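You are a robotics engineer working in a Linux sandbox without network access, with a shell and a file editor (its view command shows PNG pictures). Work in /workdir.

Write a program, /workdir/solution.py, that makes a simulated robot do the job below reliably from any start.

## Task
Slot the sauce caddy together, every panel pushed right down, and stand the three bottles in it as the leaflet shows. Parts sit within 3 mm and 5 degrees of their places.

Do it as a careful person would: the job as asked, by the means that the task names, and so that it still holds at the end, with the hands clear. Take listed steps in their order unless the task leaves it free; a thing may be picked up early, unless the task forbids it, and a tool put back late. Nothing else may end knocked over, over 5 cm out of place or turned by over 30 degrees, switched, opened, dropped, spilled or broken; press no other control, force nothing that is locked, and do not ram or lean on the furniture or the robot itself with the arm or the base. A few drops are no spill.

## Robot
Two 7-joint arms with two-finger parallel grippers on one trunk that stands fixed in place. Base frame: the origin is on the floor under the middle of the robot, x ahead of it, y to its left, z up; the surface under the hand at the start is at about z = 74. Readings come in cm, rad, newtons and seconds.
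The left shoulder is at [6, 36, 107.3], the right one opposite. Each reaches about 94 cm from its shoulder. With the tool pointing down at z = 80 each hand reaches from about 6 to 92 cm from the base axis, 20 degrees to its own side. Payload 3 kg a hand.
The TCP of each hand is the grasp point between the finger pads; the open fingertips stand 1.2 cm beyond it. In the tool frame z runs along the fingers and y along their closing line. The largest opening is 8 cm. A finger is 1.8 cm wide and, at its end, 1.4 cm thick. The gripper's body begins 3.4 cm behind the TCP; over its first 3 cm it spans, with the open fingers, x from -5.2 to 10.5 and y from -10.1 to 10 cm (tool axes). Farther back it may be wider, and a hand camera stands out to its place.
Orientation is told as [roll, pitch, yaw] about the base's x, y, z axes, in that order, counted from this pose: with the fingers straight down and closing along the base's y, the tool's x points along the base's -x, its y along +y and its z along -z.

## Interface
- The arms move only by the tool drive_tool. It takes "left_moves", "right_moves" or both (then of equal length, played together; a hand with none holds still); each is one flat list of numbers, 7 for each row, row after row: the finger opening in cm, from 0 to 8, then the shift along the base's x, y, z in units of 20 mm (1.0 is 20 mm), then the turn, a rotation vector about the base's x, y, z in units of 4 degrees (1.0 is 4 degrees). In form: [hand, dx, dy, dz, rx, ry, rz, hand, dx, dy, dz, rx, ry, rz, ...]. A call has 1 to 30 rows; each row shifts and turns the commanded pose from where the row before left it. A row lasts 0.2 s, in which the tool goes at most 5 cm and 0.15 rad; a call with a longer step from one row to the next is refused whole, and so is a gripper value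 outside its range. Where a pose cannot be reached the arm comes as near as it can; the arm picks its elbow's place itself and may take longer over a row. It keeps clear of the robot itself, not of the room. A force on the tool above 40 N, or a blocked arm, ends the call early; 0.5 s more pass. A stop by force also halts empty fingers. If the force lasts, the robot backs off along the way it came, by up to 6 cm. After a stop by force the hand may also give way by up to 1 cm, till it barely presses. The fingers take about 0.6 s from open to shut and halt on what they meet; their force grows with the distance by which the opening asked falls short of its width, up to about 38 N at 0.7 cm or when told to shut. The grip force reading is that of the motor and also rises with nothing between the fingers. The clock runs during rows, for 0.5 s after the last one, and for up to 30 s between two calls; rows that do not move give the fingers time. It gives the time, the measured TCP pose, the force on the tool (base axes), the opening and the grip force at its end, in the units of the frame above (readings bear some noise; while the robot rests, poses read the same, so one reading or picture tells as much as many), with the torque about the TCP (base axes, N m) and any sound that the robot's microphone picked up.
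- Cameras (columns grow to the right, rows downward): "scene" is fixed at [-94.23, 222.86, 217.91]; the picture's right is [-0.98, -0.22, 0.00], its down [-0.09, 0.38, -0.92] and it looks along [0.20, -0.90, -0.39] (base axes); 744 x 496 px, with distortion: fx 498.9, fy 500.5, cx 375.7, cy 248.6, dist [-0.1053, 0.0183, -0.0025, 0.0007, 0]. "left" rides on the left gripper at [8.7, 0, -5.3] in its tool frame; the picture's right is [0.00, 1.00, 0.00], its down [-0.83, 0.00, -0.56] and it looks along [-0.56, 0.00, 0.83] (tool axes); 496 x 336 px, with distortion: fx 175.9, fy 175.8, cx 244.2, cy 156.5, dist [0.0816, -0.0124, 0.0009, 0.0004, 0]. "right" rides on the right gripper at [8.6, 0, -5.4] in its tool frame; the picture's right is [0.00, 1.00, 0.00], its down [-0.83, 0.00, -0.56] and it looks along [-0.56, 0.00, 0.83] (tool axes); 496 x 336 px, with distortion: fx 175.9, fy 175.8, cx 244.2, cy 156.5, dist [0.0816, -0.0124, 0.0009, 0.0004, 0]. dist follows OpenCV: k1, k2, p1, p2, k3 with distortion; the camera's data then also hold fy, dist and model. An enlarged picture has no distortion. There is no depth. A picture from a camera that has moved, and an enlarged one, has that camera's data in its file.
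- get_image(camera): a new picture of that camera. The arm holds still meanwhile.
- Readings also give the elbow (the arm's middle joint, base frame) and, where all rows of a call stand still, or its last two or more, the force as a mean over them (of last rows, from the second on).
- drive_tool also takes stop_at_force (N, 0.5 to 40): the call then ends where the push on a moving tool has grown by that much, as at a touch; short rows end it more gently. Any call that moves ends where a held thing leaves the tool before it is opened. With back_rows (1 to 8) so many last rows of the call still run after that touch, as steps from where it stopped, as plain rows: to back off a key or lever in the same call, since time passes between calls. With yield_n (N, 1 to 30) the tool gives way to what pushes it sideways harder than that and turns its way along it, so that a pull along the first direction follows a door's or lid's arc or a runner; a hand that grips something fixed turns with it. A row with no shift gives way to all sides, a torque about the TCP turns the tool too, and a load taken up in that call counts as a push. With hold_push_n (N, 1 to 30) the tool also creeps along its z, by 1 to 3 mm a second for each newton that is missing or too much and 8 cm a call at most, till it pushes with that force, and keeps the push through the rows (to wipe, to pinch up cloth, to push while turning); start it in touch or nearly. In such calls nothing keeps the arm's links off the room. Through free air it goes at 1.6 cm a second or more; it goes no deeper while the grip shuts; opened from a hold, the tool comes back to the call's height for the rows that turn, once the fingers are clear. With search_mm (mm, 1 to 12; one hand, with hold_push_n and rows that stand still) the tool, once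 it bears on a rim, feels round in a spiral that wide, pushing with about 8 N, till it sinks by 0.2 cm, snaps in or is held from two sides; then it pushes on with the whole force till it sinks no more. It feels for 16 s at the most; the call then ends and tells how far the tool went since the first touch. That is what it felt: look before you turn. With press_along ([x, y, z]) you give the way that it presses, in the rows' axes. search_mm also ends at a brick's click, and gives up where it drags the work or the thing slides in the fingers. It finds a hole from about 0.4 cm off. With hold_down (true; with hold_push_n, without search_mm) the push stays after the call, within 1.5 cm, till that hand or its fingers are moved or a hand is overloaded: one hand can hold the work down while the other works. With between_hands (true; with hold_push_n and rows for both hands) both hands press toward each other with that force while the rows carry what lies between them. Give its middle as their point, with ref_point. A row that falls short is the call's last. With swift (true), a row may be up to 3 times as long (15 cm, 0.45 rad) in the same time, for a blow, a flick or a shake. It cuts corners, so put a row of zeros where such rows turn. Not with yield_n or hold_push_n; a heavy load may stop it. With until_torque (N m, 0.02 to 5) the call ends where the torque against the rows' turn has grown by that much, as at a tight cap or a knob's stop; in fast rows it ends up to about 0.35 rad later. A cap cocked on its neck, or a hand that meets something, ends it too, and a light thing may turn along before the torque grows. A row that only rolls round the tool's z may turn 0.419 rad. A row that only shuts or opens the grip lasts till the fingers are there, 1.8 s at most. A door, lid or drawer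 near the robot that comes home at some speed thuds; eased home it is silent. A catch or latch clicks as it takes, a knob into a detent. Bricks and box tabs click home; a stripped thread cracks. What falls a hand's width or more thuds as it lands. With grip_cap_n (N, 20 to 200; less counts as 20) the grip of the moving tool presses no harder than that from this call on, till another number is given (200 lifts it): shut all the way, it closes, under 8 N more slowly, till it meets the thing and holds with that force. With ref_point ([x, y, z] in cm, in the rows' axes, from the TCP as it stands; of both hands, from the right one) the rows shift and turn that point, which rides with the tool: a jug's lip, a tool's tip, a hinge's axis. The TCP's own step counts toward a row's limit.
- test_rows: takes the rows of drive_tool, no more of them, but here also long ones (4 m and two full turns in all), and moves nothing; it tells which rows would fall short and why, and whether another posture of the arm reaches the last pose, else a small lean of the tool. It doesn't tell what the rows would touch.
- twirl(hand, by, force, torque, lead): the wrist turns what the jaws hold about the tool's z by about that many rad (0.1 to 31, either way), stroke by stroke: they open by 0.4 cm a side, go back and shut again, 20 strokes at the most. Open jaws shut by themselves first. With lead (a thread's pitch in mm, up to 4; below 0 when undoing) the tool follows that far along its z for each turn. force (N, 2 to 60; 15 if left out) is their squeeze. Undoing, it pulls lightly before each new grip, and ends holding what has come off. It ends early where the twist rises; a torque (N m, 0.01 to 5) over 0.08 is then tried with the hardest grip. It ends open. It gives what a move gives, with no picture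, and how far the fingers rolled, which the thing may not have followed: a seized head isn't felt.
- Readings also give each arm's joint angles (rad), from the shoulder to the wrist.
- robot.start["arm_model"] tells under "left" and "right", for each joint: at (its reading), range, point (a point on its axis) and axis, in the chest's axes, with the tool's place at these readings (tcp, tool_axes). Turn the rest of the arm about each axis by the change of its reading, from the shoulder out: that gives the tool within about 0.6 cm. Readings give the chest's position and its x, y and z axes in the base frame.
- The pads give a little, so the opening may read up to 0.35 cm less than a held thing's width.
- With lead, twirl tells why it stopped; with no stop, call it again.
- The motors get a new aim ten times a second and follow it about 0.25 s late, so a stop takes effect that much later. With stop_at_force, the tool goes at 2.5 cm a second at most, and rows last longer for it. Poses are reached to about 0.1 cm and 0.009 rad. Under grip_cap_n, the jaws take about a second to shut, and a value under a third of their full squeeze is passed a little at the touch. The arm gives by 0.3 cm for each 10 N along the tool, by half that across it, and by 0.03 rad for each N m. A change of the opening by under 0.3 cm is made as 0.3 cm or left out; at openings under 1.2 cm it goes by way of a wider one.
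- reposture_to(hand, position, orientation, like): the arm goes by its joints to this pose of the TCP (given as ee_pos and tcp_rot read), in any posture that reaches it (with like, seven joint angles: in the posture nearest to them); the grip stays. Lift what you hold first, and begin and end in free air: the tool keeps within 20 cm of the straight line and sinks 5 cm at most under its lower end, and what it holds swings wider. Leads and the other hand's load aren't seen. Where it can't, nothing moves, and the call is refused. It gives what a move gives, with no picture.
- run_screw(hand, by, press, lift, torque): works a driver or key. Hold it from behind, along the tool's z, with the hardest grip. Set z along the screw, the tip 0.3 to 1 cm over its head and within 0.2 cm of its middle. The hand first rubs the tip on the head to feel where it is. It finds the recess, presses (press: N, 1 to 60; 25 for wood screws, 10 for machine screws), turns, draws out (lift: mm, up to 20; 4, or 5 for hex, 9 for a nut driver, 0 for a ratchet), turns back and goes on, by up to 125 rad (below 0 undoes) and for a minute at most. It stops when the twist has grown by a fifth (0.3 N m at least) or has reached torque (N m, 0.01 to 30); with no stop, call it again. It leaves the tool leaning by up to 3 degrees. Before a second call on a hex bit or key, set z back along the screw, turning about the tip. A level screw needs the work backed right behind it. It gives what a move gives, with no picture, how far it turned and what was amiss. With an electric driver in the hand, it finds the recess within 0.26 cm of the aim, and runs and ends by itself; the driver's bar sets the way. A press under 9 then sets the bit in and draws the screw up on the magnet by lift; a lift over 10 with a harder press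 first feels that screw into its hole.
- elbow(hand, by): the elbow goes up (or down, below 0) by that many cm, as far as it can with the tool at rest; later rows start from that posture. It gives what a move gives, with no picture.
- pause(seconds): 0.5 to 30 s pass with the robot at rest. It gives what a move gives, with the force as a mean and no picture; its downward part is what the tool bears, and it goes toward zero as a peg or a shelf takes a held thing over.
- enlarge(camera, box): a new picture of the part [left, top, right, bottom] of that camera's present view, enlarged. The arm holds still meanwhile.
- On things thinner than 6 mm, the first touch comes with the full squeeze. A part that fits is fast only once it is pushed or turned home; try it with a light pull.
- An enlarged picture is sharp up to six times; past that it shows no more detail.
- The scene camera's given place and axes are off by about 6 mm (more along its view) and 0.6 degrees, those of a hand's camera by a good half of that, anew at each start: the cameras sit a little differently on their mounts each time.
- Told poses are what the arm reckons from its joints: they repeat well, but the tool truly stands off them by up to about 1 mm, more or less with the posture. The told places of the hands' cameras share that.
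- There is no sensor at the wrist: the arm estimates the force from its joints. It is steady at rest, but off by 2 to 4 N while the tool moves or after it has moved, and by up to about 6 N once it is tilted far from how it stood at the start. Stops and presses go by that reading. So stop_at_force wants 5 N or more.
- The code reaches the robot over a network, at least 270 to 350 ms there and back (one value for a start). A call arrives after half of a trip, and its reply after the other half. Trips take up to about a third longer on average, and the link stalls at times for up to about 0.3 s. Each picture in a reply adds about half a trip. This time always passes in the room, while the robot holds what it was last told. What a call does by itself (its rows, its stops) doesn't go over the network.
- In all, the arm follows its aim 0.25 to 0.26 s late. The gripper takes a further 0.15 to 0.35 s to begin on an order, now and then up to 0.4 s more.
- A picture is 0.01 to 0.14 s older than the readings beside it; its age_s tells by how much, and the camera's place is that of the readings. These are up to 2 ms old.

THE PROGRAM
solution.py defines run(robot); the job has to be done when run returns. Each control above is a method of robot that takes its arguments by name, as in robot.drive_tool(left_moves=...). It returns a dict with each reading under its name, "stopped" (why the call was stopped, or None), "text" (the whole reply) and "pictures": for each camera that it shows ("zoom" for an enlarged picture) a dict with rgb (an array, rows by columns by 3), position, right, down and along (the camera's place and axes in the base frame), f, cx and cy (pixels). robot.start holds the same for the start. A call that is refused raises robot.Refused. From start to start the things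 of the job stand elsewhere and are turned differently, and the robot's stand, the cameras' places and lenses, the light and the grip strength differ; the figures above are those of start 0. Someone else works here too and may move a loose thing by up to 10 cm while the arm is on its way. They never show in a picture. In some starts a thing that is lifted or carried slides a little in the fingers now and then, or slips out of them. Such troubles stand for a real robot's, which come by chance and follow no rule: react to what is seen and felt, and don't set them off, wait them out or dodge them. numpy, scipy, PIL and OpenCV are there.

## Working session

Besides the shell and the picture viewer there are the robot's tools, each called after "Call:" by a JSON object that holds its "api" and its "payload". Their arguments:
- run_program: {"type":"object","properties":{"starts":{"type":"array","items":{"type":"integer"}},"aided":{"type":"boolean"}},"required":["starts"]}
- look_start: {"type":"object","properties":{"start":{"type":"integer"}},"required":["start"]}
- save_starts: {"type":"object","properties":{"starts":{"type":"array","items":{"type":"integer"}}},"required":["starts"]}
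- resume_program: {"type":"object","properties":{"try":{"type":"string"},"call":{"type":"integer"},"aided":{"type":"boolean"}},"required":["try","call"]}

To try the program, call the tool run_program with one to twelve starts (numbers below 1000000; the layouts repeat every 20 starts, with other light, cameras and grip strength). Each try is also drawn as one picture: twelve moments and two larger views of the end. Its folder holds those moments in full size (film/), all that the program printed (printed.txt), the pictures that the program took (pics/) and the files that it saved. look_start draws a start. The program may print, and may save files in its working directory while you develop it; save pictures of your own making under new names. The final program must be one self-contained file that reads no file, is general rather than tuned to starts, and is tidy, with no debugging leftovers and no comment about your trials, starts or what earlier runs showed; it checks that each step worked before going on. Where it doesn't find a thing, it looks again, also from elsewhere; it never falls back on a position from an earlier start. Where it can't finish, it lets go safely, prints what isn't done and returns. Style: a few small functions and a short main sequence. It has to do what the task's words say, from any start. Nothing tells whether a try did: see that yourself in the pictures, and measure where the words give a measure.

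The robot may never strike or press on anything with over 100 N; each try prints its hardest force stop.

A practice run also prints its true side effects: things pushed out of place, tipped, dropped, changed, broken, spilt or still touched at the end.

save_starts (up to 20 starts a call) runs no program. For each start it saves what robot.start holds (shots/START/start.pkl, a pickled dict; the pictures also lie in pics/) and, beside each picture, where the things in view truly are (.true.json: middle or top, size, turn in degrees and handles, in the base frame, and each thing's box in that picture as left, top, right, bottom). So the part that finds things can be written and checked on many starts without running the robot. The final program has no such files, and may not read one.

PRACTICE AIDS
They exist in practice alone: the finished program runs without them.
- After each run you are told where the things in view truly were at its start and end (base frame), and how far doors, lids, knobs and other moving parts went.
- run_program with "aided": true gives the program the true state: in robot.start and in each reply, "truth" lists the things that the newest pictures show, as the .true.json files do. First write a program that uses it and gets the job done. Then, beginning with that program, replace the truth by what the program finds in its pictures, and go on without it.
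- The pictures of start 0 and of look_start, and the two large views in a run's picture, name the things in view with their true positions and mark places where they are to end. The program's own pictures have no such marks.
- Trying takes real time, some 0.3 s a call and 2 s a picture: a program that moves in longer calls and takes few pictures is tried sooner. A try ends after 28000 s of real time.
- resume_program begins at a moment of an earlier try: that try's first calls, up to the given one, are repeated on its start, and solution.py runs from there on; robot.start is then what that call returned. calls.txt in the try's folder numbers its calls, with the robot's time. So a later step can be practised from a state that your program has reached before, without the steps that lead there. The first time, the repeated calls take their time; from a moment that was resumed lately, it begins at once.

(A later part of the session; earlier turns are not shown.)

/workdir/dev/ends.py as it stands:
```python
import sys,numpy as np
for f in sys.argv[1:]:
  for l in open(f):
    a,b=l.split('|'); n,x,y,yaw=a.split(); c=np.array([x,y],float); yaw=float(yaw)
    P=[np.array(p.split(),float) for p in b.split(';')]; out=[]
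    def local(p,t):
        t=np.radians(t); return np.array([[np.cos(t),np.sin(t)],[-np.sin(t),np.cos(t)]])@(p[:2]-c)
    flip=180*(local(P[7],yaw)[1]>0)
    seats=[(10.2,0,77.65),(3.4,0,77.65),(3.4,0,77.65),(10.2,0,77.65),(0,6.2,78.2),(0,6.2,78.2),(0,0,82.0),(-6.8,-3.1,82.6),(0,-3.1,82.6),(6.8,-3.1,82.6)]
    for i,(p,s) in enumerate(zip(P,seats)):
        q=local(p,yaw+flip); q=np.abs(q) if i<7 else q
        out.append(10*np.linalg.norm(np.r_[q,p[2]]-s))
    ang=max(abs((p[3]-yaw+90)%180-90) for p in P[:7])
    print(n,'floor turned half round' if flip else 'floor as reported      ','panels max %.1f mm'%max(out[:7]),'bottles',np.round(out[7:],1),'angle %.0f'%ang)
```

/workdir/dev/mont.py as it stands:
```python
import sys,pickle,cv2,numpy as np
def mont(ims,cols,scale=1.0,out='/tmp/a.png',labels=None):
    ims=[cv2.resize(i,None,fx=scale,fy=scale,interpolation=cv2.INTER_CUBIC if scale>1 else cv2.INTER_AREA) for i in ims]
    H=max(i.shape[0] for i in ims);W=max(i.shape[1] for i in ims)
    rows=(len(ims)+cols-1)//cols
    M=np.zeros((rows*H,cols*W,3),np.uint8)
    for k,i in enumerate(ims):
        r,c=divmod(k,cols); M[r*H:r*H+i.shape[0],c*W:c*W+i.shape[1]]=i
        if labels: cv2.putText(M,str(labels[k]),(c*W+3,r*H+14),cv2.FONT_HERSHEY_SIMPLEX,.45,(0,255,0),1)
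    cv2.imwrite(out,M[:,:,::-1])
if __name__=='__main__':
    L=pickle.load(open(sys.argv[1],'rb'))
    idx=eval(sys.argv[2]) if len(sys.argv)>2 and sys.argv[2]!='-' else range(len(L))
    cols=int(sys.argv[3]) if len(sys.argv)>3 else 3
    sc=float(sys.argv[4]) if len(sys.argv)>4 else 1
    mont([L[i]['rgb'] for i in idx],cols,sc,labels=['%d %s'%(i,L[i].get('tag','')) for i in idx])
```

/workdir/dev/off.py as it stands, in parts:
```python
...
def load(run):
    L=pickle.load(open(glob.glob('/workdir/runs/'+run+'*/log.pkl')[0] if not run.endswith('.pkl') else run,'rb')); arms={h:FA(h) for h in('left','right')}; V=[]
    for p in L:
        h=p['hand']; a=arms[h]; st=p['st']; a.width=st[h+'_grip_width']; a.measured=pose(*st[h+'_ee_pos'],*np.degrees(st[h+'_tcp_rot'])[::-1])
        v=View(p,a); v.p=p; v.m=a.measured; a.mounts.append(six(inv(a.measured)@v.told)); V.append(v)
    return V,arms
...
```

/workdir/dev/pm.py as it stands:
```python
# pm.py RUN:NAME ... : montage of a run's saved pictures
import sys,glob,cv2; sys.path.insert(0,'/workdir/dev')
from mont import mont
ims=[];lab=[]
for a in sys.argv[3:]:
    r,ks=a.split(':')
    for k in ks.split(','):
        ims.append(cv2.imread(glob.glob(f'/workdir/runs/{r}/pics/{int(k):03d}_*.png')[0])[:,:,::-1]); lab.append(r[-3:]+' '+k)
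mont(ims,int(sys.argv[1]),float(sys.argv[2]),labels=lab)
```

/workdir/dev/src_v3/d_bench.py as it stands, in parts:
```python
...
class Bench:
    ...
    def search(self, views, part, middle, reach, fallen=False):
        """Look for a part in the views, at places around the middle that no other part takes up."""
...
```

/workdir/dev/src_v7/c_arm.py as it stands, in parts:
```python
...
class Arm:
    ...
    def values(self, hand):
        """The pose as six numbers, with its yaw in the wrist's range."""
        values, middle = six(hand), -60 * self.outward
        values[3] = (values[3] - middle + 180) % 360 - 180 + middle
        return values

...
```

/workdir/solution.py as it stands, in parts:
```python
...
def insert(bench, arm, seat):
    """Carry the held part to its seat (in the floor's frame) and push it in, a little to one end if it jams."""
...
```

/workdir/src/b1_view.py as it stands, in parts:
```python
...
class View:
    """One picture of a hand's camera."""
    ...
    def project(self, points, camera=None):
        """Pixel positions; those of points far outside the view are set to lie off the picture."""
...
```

```bash
cd /workdir && cmp solution.py dev/final_1.py && cat > dev/ends_044.txt <<'EOF'
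112 53.5 5.7 -88 | 53.9 -4.5 77.6 -87;53.6 2.3 77.6 -87;53.3 9.1 77.6 -87;53.0 15.9 77.6 -87;59.6 6.0 78.2 -88;47.2 5.4 78.2 -88;53.5 5.7 82.0 -88;50.0 12.4 82.6;50.4 5.4 82.6;50.5 -1.1 82.6
113 54.9 -4.0 87 | 54.3 -14.2 77.6 -93;55.1 -0.6 77.6 -93;54.7 -7.4 77.6 -93;55.5 6.2 77.6 -93;61.0 -4.3 78.2 87;48.6 -3.7 78.2 -93;54.8 -4.0 82.0 -93;52.1 2.9 82.6;51.8 -3.9 82.6;51.3 -10.7 82.6
114 57.1 -0.2 176 | 67.3 -0.9 77.6 176;53.7 0.0 77.6 177;60.5 -0.5 77.6 177;46.9 0.4 77.6 177;57.5 5.9 78.2 176;56.7 -6.5 78.2 176;57.1 -0.2 82.0 176;50.1 -2.9 82.6;56.9 -3.5 82.6;63.7 -3.7 82.6
115 59.1 -6.0 -100 | 60.9 4.0 77.6 -100;59.7 -2.7 77.6 -100;58.5 -9.4 77.6 -100;57.3 -16.1 77.6 -100;65.2 -7.1 78.2 -100;53.0 -4.9 78.2 -100;59.1 -6.0 82.0 -100;57.1 1.3 82.6;56.1 -5.6 82.6;54.7 -12.1 82.6
116 49.8 -14.0 -99 | 48.1 -24.0 77.6 -99;50.3 -10.6 77.6 -99;49.2 -17.3 77.6 -99;51.4 -3.9 77.6 -99;55.9 -14.9 78.2 -99;43.6 -13.0 78.2 -99;49.8 -13.9 82.0 -99;47.7 -6.6 82.6;46.8 -13.6 82.6;45.6 -20.1 82.6
117 54.0 -12.6 -14 | 63.9 -15.0 77.6 167;57.3 -13.4 77.6 167;50.7 -11.8 77.6 167;44.1 -10.2 77.6 167;55.4 -6.6 78.2 166;52.6 -18.7 78.2 -14;54.0 -12.6 82.0 166;46.6 -14.0 82.6;53.2 -15.6 82.6;59.9 -17.2 82.6
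118 63.3 -15.9 -85 | 62.6 -5.8 77.6 -86;63.6 -19.3 77.6 -86;63.1 -12.5 77.6 -86;64.2 -26.1 77.6 -86;69.5 -15.5 78.2 -86;57.1 -16.4 78.2 -85;63.3 -16.0 82.0 -85;59.8 -9.4 82.6;60.2 -16.3 82.6;60.9 -23.0 82.6
119 58.0 -11.8 -78 | 60.1 -21.8 77.6 -78;57.3 -8.4 77.6 -78;58.7 -15.1 77.6 -78;56.0 -1.8 77.6 -78;64.1 -10.5 78.2 -78;51.9 -13.0 78.2 -78;58.0 -11.8 82.0 -78;53.4 -5.8 82.6;55.0 -12.4 82.6;56.3 -19.1 82.6
120 63.1 -0.9 14 | 53.3 -3.4 77.6 -166;59.9 -1.7 77.6 -166;66.4 0.0 77.6 -166;73.0 1.7 77.6 -166;64.7 -6.9 78.2 -166;61.6 5.2 78.2 -166;63.2 -0.9 82.0 -166;69.1 3.9 82.6;62.4 2.2 82.6;55.7 0.5 82.6
122 57.2 9.0 -2 | 67.4 8.6 77.6 178;60.6 8.9 77.6 178;53.8 9.1 77.6 178;47.0 9.4 77.6 178;57.4 15.2 78.2 178;57.0 2.8 78.2 178;57.2 9.0 82.0 178;50.4 6.1 82.6;57.1 5.7 82.6;63.8 5.7 82.6
123 65.7 -2.0 -90 | 65.6 -12.2 77.6 -90;65.7 1.4 77.6 -90;65.7 -5.4 77.6 -90;65.7 8.2 77.7 -90;71.9 -2.0 78.2 -90;59.5 -2.0 78.2 -90;65.7 -2.0 82.0 -90;62.7 4.7 82.6;62.7 -1.9 82.6;62.5 -8.8 82.6
126 67.9 -5.8 -178 | 78.0 -5.4 77.6 -177;64.4 -6.0 77.6 -177;71.2 -5.7 77.6 -177;57.7 -6.3 77.6 -177;68.2 -12.0 78.2 -177;67.6 0.4 78.2 -177;67.9 -5.8 82.0 -178;74.6 -2.3 82.6;67.7 -2.9 82.6;60.9 -3.0 82.6
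EOF
python3 dev/ends.py dev/ends_044.txt
cat > /tmp/gaps.py <<'EOF'
# the pictures around each hunt: a run of six or more looks from high up after the survey
import sys,glob,json,numpy as np
for d in sorted(glob.glob('/workdir/runs/044_*')):
    F=[f for f in sorted(glob.glob(d+'/pics/*.json')) if 'scene' not in f]
    z=[json.load(open(f))['position'][2] for f in F]; k=[int(f.split('/')[-1][:3]) for f in F]
    print(d[-3:],' '.join('%d%s:%d'%(a,f.split('_')[-1][0],b) for a,f,b in zip(k,F,z) if a>78) if 'stopped' in open(d+'/printed.txt').read() or 'no longer' in open(d+'/printed.txt').read() else '')
EOF
python3 /tmp/gaps.py
```

```text
112 floor as reported       panels max 1.5 mm bottles [1.7 1.9 1.7] angle 1
113 floor turned half round panels max 1.1 mm bottles [0.8 0.6 1.6] angle 0
114 floor turned half round panels max 1.2 mm bottles [0.8 2.1 0.7] angle 1
115 floor as reported       panels max 0.8 mm bottles [1.4 1.5 1.8] angle 0
116 floor as reported       panels max 1.4 mm bottles [2.2 1.1 1.5] angle 0
117 floor as reported       panels max 1.3 mm bottles [0.6 0.5 0.7] angle 1
118 floor as reported       panels max 2.0 mm bottles [1.8 1.3 1.1] angle 1
119 floor as reported       panels max 1.3 mm bottles [1.5 0.5 0.8] angle 0
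120 floor turned half round panels max 1.4 mm bottles [2.1 1.  0.6] angle 0
122 floor as reported       panels max 0.7 mm bottles [1.1 2.  0.9] angle 0
123 floor as reported       panels max 1.1 mm bottles [1.4 1.4 1. ] angle 0
126 floor as reported       panels max 1.5 mm bottles [1.7 2.2 1.1] angle 1
112 79l:112 82l:112 86l:108 89l:99 93l:99 96l:99 99l:105 103l:108 106l:105 110l:98 112l:89 118l:88 123l:89 125l:87 141l:97 143l:89 149l:88 152l:89 154l:87 172l:97 175l:89 180l:88 191l:99 194l:99 197l:99 201l:105 204l:107 207l:105 211l:98 213l:86 218l:85 221l:98 225l:97 227r:113 229r:109 237r:106 241r:92 243r:87 262l:97 264l:89 269l:88 273l:89 275l:87 294r:102 296r:96 302r:95 305r:101 307r:99 319r:95 321r:86 326r:85 329r:92 331r:90 346r:95 348r:86 354r:85 357r:92 359r:90 375l:102 377l:96 382l:95 386l:106 388l:99 395l:98 397l:98 402l:102 405l:90 410l:89 419l:99 422l:99 425l:99 428l:105 432l:108 436l:105 439l:102 441l:89 446l:89 450l:100 459l:98 461l:93 466l:91 469l:105 472l:97 478l:95 480l:95 483l:102 485l:96 490l:95 493l:108 495l:100 502l:98 504l:97 506l:98 508l:98 510l:95 512l:95
113 80l:112 83l:112 87l:108 90l:99 94l:99 97l:99 100l:105 104l:108 107l:105 111l:98 113l:89 119l:88 122l:89 126l:87 142l:98 144l:89 150l:88 153l:89 155l:87 171l:98 173l:89 179l:88 182l:89 185l:87 200l:98 202l:89 208l:88 211l:89 213l:87 232r:102 234r:96 240r:95 243r:101 245r:99 257r:95 259r:86 266r:85 270r:92 272r:90 291r:95 293r:86 298r:85 302r:92 304r:89 321l:102 323l:96 328l:95 331l:106 334l:99 340l:98 342l:98 347l:93 350l:80 355l:79 357l:113 364l:98 367l:92 372l:91 382l:99 385l:99 388l:99 391l:105 395l:108 398l:105 401l:99 403l:93 408l:92 412l:106 414l:97 420l:95 422l:95 425l:102 427l:96 433l:95 436l:107 438l:99 444l:98 446l:97 451l:102 454l:96 459l:95 462l:106 464l:99 470l:98 472l:98 474l:98 476l:98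 479l:95 481l:95
114 
115 80l:112 83l:112 87l:108 90l:99 94l:99 97l:99 100l:105 104l:108 107l:105 111l:98 113l:89 119l:88 122l:89 125l:87 141l:97 143l:89 149l:88 152l:89 154l:87 170l:97 172l:89 178l:88 181l:89 183l:87 199l:99 201l:91 208l:90 211l:91 213l:89 230r:102 232r:96 237r:95 241r:101 243r:100 255r:95 257r:86 262r:85 265r:92 268r:90 283r:95 285r:86 290r:85 293r:92 296r:90 312l:102 314l:96 319l:95 322l:106 325l:99 331l:97 333l:97 336l:97 338l:85 344l:99 347l:99 350l:99 353l:105 356l:108 359l:105 363l:98 366l:86 371l:85 373l:99 378l:108 381r:123 383r:117 391r:113 395r:105 397r:97 404r:96 406r:96 411r:100 413r:94 418r:93 421r:105 424r:97 430r:95 432r:95 437r:100 439r:94 444r:93 447r:105 450r:97 456r:95 458r:95 462l:102 464l:96 470l:95 473l:108 475l:99 481l:97 483l:97 488l:102 490l:96 496l:95 499l:106 501l:99 507l:97 509l:97 511l:97 513l:98 519r:95 521r:95
116 79l:112 82l:112 86l:108 89l:99 93l:99 96l:99 99l:105 103l:107 106l:105 110l:98 112l:89 118l:88 121l:89 124l:87 140l:97 142l:89 147l:88 151l:89 153l:87 171l:97 173l:89 180l:88 183l:89 186l:87 201l:97 203l:89 209l:88 212l:89 214l:87 233r:102 237r:96 242r:95 245r:102 247r:99 259r:95 261r:86 267r:85 270r:92 272r:90 287r:95 289r:86 295r:85 298r:92 300r:90 316l:101 319l:96 325l:95 328l:106 330l:99 336l:98 339l:98 342l:94 344l:79 350l:79 366l:99 369l:99 372l:99 375l:105 378l:107 381l:105 387l:94 401l:80 417l:98 419l:86 425l:84 427l:99 431l:97 433r:123 435r:117 442r:113 448r:105 450r:97 456r:95 458r:95 463r:100 465r:94 471r:93 474r:105 476r:96 482r:95 484r:95 488l:101 491l:96 496l:94 499l:108 501l:99 507l:97 509l:97 511l:98 513l:98 517r:95 519r:95
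117 
118 80r:98 83r:89 98l:99 101l:99 105l:99 108l:105 111l:108 115l:105 121r:98 123r:89 129r:88 132r:89 135r:87 155l:98 157l:89 163l:88 166l:89 168l:87 187r:98 190r:89 195r:88 198r:89 201r:87 217l:98 219l:89 224l:88 228l:89 230l:87 246r:102 248r:96 254r:95 257r:101 260r:99 272r:95 274r:86 279r:85 283r:92 285r:90 301r:95 303r:86 308r:85 311r:92 313r:89 332l:99 334l:93 339l:92 342l:104 344l:97 351l:95 353l:95 356l:99 358l:94 363l:92 366l:105 369l:97 375l:95 377l:95 380l:99 382l:94 387l:92 391l:105 393l:97 399l:95 401l:95 403l:95 405l:95 408l:95 410l:95
119 
120 
122 80l:112 83l:112 87l:108 90l:99 94l:99 97l:99 100l:105 104l:107 107l:105 111l:98 113l:89 119l:88 122l:89 126l:87 147l:97 149l:89 154l:88 158l:89 160l:87 180l:97 183l:89 188l:88 191l:89 194l:87 211l:97 213l:89 226l:99 229l:99 233l:99 236l:105 239l:107 242l:105 246l:98 248l:89 253l:88 256l:89 259l:87 276r:102 278r:96 283r:95 286r:101 289r:99 300r:95 302r:86 308r:85 311r:92 313r:90 329r:95 333r:86 338r:85 341r:92 343r:90 360l:101 362l:96 368l:95 371l:107 373l:99 379l:98 381l:98 387l:102 389l:96 394l:95 397l:106 399l:99 406l:97 408l:97 412l:102 415l:90 420l:89 432l:99 435l:99 438l:99 441l:105 444l:107 447l:105 451l:102 453l:89 458l:88 461l:99 468l:98 470l:93 476l:91 479l:105 481l:97 487l:95 489l:95 494l:100 496l:94 502l:93 505l:105 507l:96 513l:95 515l:95 518l:102 520l:96 525l:95 529l:107 531l:99 537l:97 539l:97 541l:97 543l:97 545l:95 547l:95
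123 79l:112 82l:112 86l:108 89l:99 93l:99 96l:99 99l:105 103l:107 106l:105 110l:98 112l:89 118l:88 121l:89 124l:87 140l:98 142l:89 155l:99 158l:99 162l:99 165l:105 168l:108 171l:105 175l:98 177l:89 182l:88 186l:89 188l:87 204l:97 206l:89 212l:88 215l:88 218l:87 233l:97 235l:89 240l:88 244l:89 246l:87 262r:102 264r:96 270r:95 273r:101 275r:99 287r:95 289r:86 294r:85 305r:99 308r:99 311r:99 314r:105 317r:108 320r:105 324r:95 326r:86 331r:85 334r:92 336r:90 351r:95 353r:86 359r:85 362r:91 364r:89 380l:102 382l:96 387l:95 390l:106 393l:99 399l:97 401l:97 406l:102 408l:96 413l:95 417l:106 419l:99 425l:98 427l:98 430l:102 432l:89 438l:88 442l:99 449l:98 451l:93 456l:91 469l:99 472l:99 475l:99 478l:105 481l:108 484l:105 488l:98 490l:93 495l:91 499l:102 501l:94 507l:93 509l:93 515l:100 517l:94 522l:93 525l:105 527l:97 533l:95 535l:95 540l:97 543l:91 548l:90 551l:102 553l:94 559l:93 561l:93 564l:102 566l:96 571l:95 575l:108 577l:99 583l:98 585l:98 587l:98 589l:98 594l:102 596l:97 601l:95 604l:106 607l:99 613l:97 615l:97 617l:93 619l:93 621l:97 623l:97
126 
```

```bash
cd /workdir && python3 dev/pm.py 4 0.78 044_start112:180,194,410,422 044_start113:372,385 044_start115:333,338 044_start116:344,350,369,401 044_start118:83,101 044_start122:213,229,420,435 044_start123:142,158,294,308,456,472
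```

```text
(no output)
```

View /tmp/a.png

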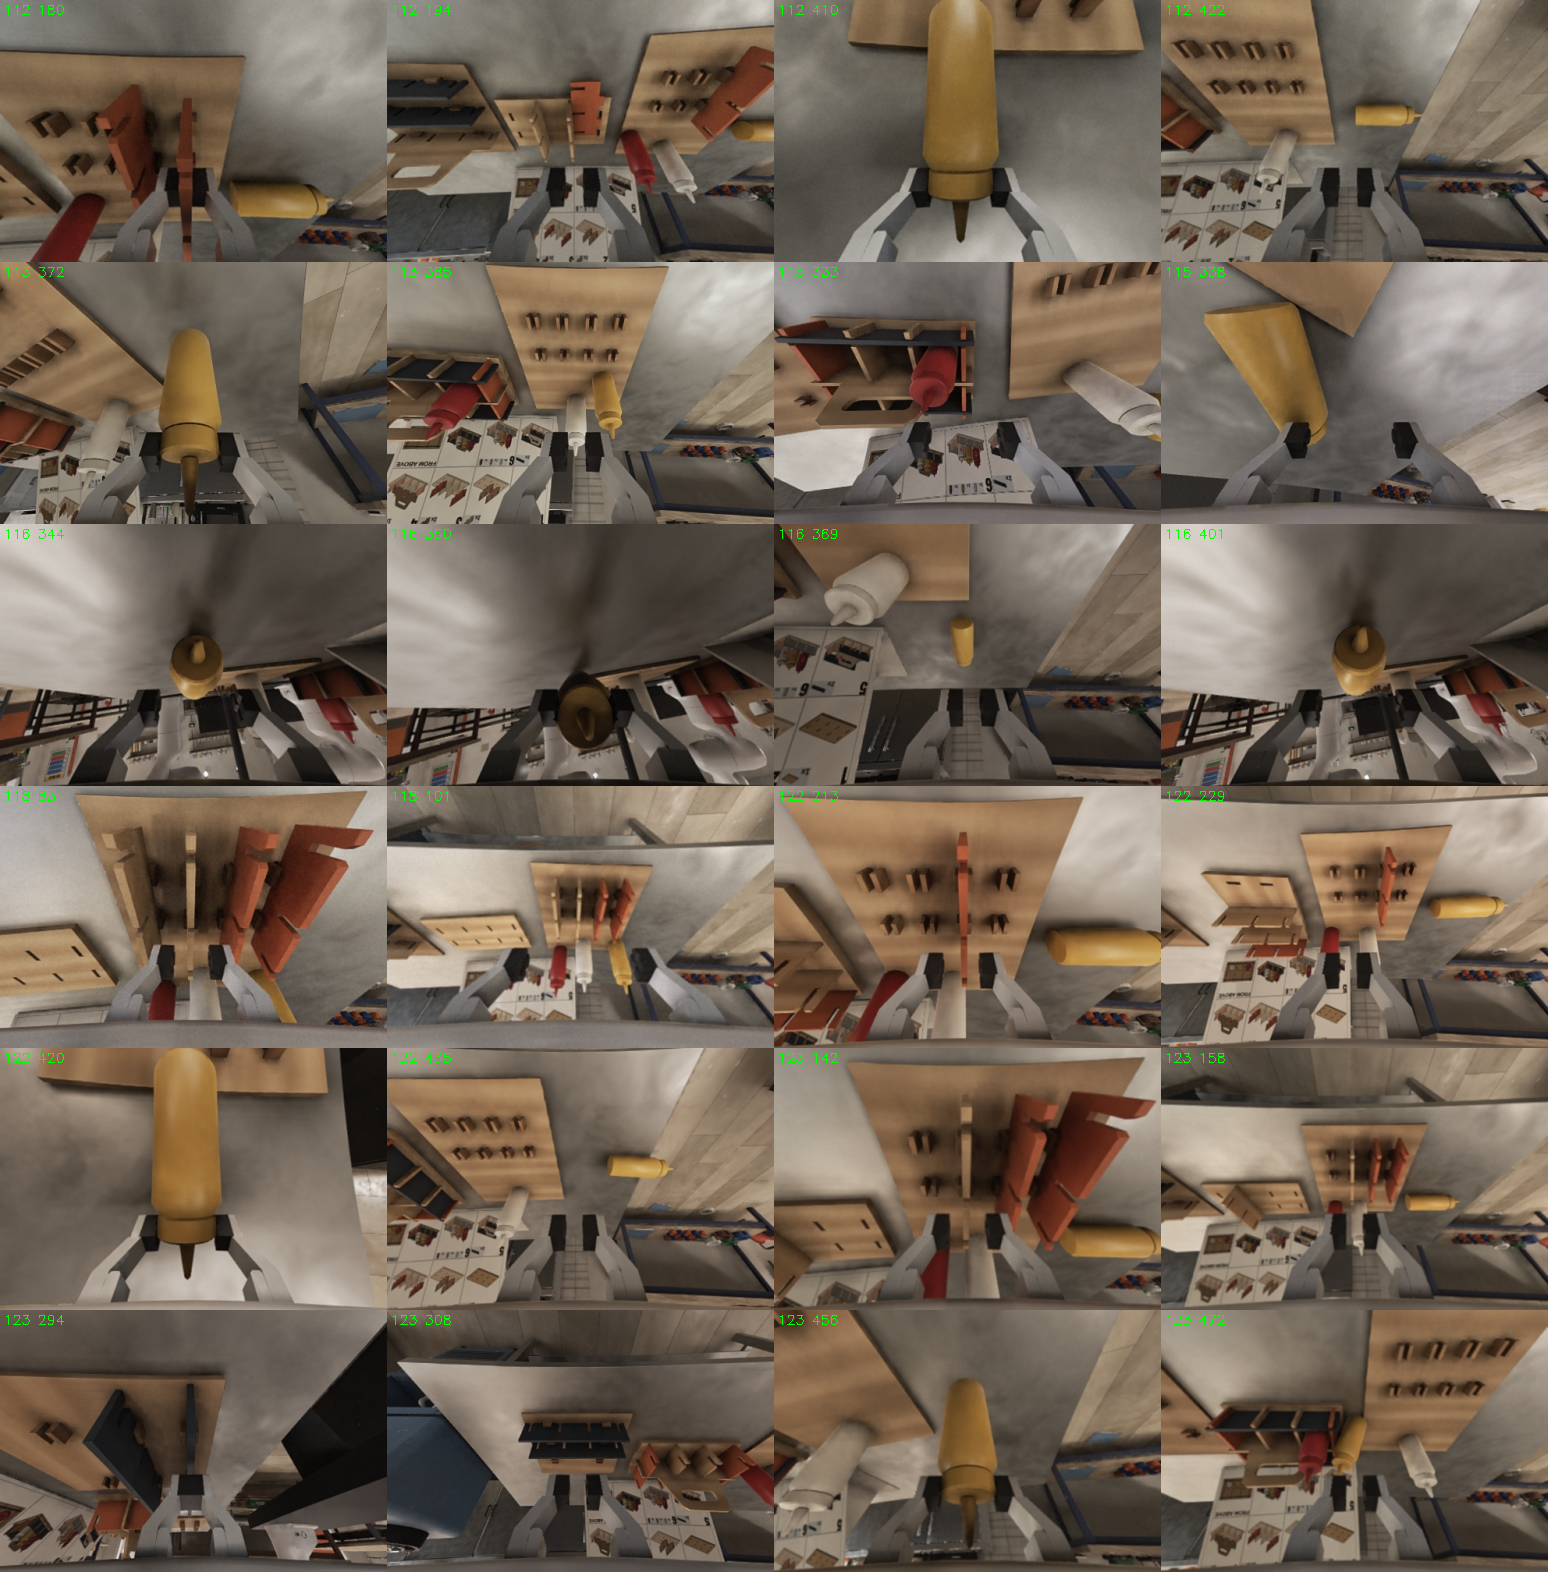

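```bash
cd /workdir && cat > /tmp/m115.py <<'EOF'
exec(open('/workdir/dev/full.py').read())
import json
class A: width=8; camera_error=np.eye(4)
ims=[];lab=[]
for k in (65,69,73,76,336,338):
    fs=sorted(glob.glob('/workdir/runs/044_start115/pics/*_left.json'),key=lambda f:abs(int(f.split('/')[-1][:3])-k)); f=fs[0]
    p=json.load(open(f)); p['rgb']=cv2.imread(f[:-4]+'png')[:,:,::-1].copy(); w=View(p,A); im=p['rgb'].copy()
    x,y=w.project(np.array([[80.5,41.3,76.4]]))[0]; cv2.drawMarker(im,(int(x),int(y)),(0,255,255),cv2.MARKER_CROSS,14,1)
    ims.append(im); lab.append(f.split('/')[-1][:3])
mont(ims,3,1,labels=lab)
EOF
python3 /tmp/m115.py
```

```text
(no output)
```

View /tmp/a.png

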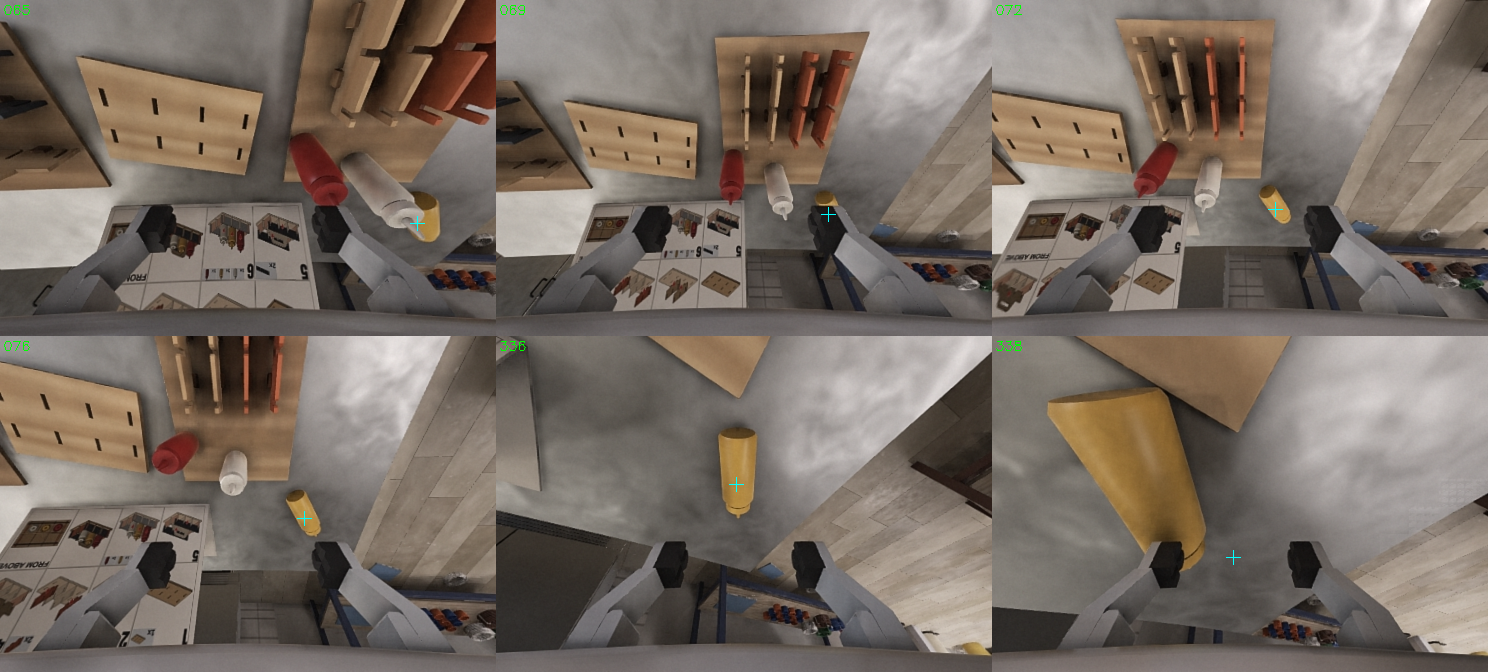

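```bash
cd /workdir && cat > /tmp/jumps2.py <<'EOF'
# any thing whose true place jumps between two pictures before the fingers first shut during its turn
import glob,pickle,re,numpy as np
np.set_printoptions(precision=1,suppress=True,linewidth=200)
n=0;starts=set()
for f in sorted(glob.glob('/workdir/runs/*/log.pkl')):
    try: L=pickle.load(open(f,'rb')); txt=open(f[:-3]+'txt').read()
    except Exception: continue
    if not L or not any(p.get('truth') for p in L) or 'pick view' not in txt: continue
    n+=1; starts.add(f.split('_start')[1].split('/')[0])
    name=None; prev=None; out=[]
    for l in txt.split('\n'):
        m=re.search(r'=====\s(.*)',l)
        if m: name=m[1].strip(); prev=None
        m=re.search(r'  pic (\d+)',l)
        if m: pic=int(m[1])
        if re.search(r' held \[',l): prev=None
        if 'pick view' in l and pic<len(L):
            for back in (1,2,3):
                A=[t for t in L[pic-back]['truth'] if t['name']==name]
                if A: break
            B=[t for t in L[pic]['truth'] if t['name']==name]
            st=L[pic].get('state')
            if st and any(a.get('part') for a in st['arms'].values()): continue
            if A and len(A)==len(B):
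                d=max(min(np.hypot(*np.subtract(a['centre'],b['centre'])[:2]) for a in A) for b in B)
                if d>1.5 and (prev is not None or name not in('divider panel','end panel','side rail')): out.append('%s pic%d %.1f cm tilt %s'%(name,pic,d,B[0]['tilt']))
            prev=pic
    if out: print(f.split('/')[-2],'; '.join(out)[:300])
print(n,'runs',len(starts),'starts')
EOF
python3 /tmp/jumps2.py; echo; grep -c "no longer where" runs/0[0-4]*/printed.txt | grep -v ':0' | grep -v '^runs/042' | tr '\n' ' '; echo; grep -E "^(29[0-9]|30[0-9]) " runs/044_start115/calls.txt | tr '\n' ';'
```

```text
035_start65 divider panel pic48 9.3 cm tilt 0
105 runs 77 starts

runs/017_start2/printed.txt:1 runs/022_start43/printed.txt:7 runs/027_start50/printed.txt:4 runs/027_start51/printed.txt:4 runs/027_start52/printed.txt:4 runs/027_start53/printed.txt:4 runs/027_start54/printed.txt:3 runs/027_start55/printed.txt:3 runs/028_start56/printed.txt:3 runs/028_start57/printed.txt:1 runs/028_start58/printed.txt:4 runs/028_start59/printed.txt:5 runs/028_start60/printed.txt:5 runs/028_start61/printed.txt:5 runs/029_start56/printed.txt:5 runs/035_start62/printed.txt:3 runs/035_start65/printed.txt:2 runs/041_start78/printed.txt:1 runs/044_start115/printed.txt:1 
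290 600.0 s drive_tool;291 601.5 s drive_tool;292 602.9 s drive_tool;293 603.3 s get_image;294 605.1 s drive_tool;295 605.6 s get_image;296 610.2 s test_rows;297 614.3 s drive_tool;298 614.6 s get_image;299 616.8 s drive_tool;300 617.1 s get_image;301 620.2 s drive_tool;302 621.2 s drive_tool;303 621.6 s test_rows;304 623.6 s drive_tool;305 624.0 s get_image;306 624.5 s test_rows;307 626.5 s drive_tool;308 626.9 s get_image;309 627.5 s test_rows;
```

```bash
cd /workdir && python3 - <<'EOF'
import sys,glob,cv2; sys.path.insert(0,'dev')
from mont import mont
D=sorted(glob.glob('runs/04[34]_*'))
mont([cv2.imread(sorted(glob.glob(d+'/pics/*.png'))[-1])[:,:,::-1] for d in D],5,0.64,labels=[d[-3:] for d in D])
EOF
for d in runs/04[34]_*; do cmp -s $d/solution.py solution.py || echo "differs $d"; done
echo "stops: $(cat runs/04[34]_*/printed.txt | grep -c 'stopped on its way') in $(grep -l 'stopped on its way' runs/04[34]_*/printed.txt | wc -l) tries"
echo "bottles set again: $(cat runs/04[34]_*/printed.txt | grep -c 'off its place') in $(grep -l 'off its place' runs/04[34]_*/printed.txt | wc -l) tries"
grep -nE "dbg|truth|open\(|pickle|imwrite|imread|np\.load|np\.save" solution.py; grep -nE "^(import|from) " solution.py; tail -n 14 solution.py
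```

```text
stops: 12 in 8 tries
bottles set again: 18 in 12 tries
7:import itertools
8:from collections import namedtuple
10:import cv2
11:import numpy as np
12:from numpy.linalg import inv, norm
13:from scipy.optimize import least_squares
14:from scipy.spatial import cKDTree
15:from scipy.spatial.transform import Rotation


def run(robot):
    bench = Bench(robot)
    try:
        for side in ("right", "left"):
            bench.find_leaflet(bench.calibrate(bench.arms[side]))
            bench.survey(bench.arms[side])
        assemble(bench)
        print("The caddy is together and the bottles stand in it.")
    except bench.troubles as trouble:
        print(f"Stopped: {trouble}. Not done:", ", ".join(p.name for p in bench.parts if not p.done))
    finally:
        clear_hands(bench)
```

View /tmp/a.png

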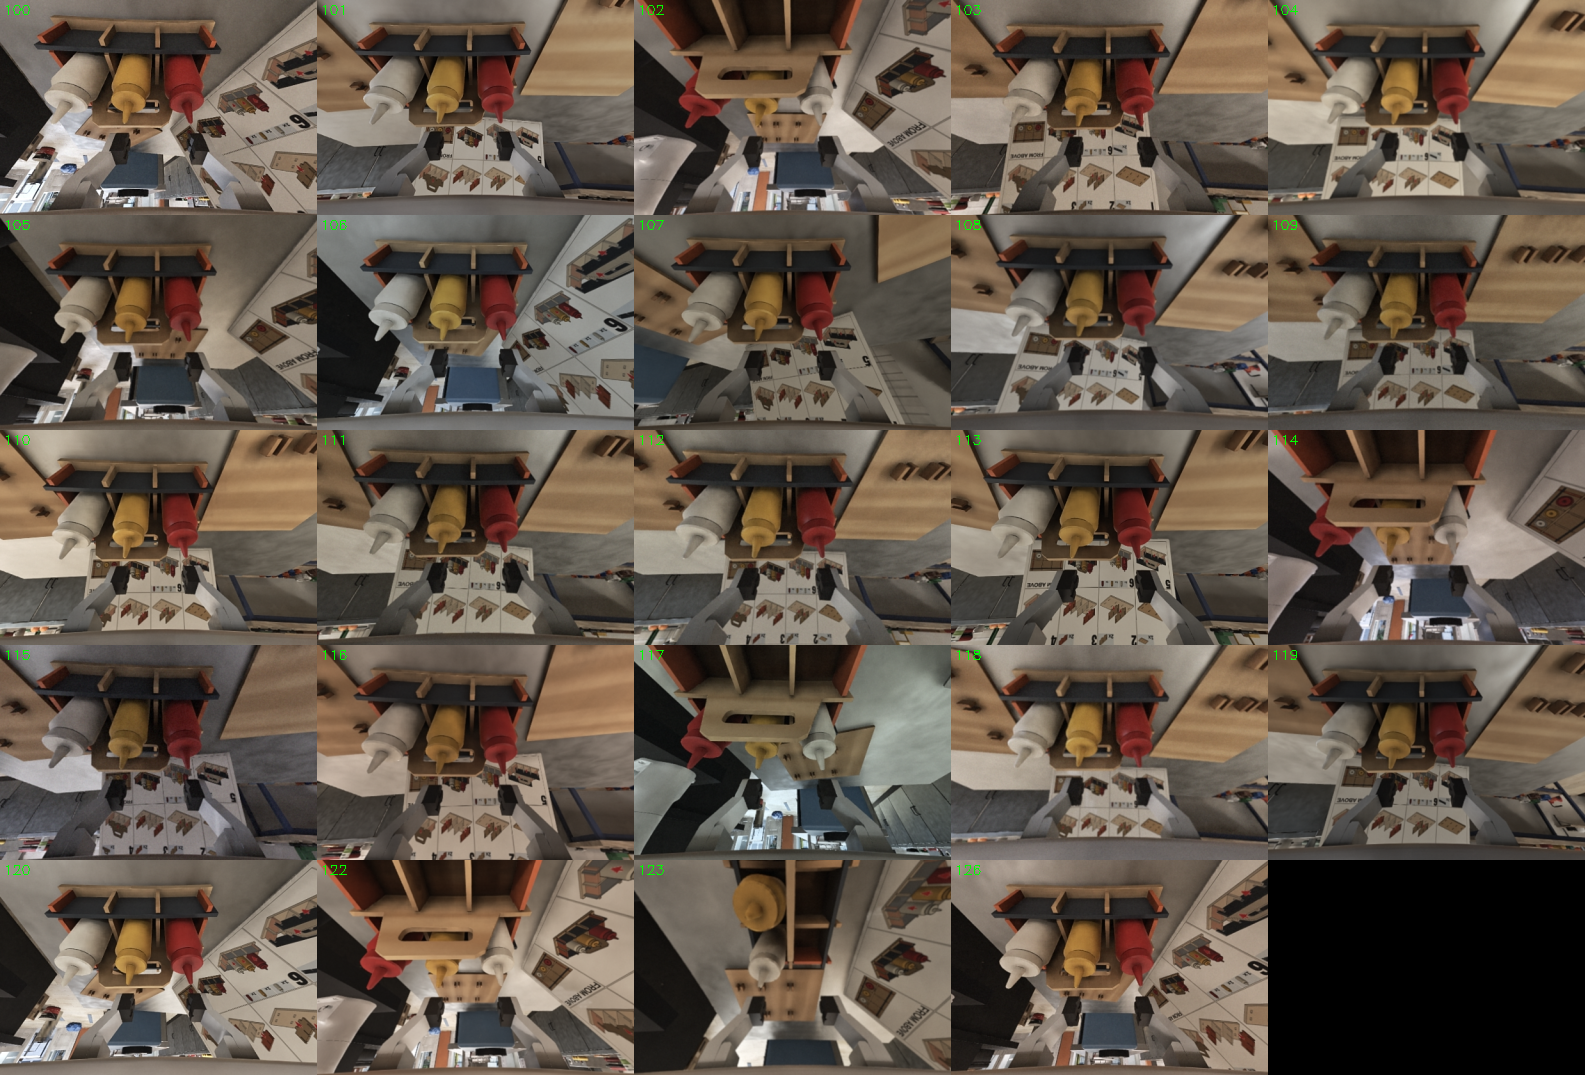

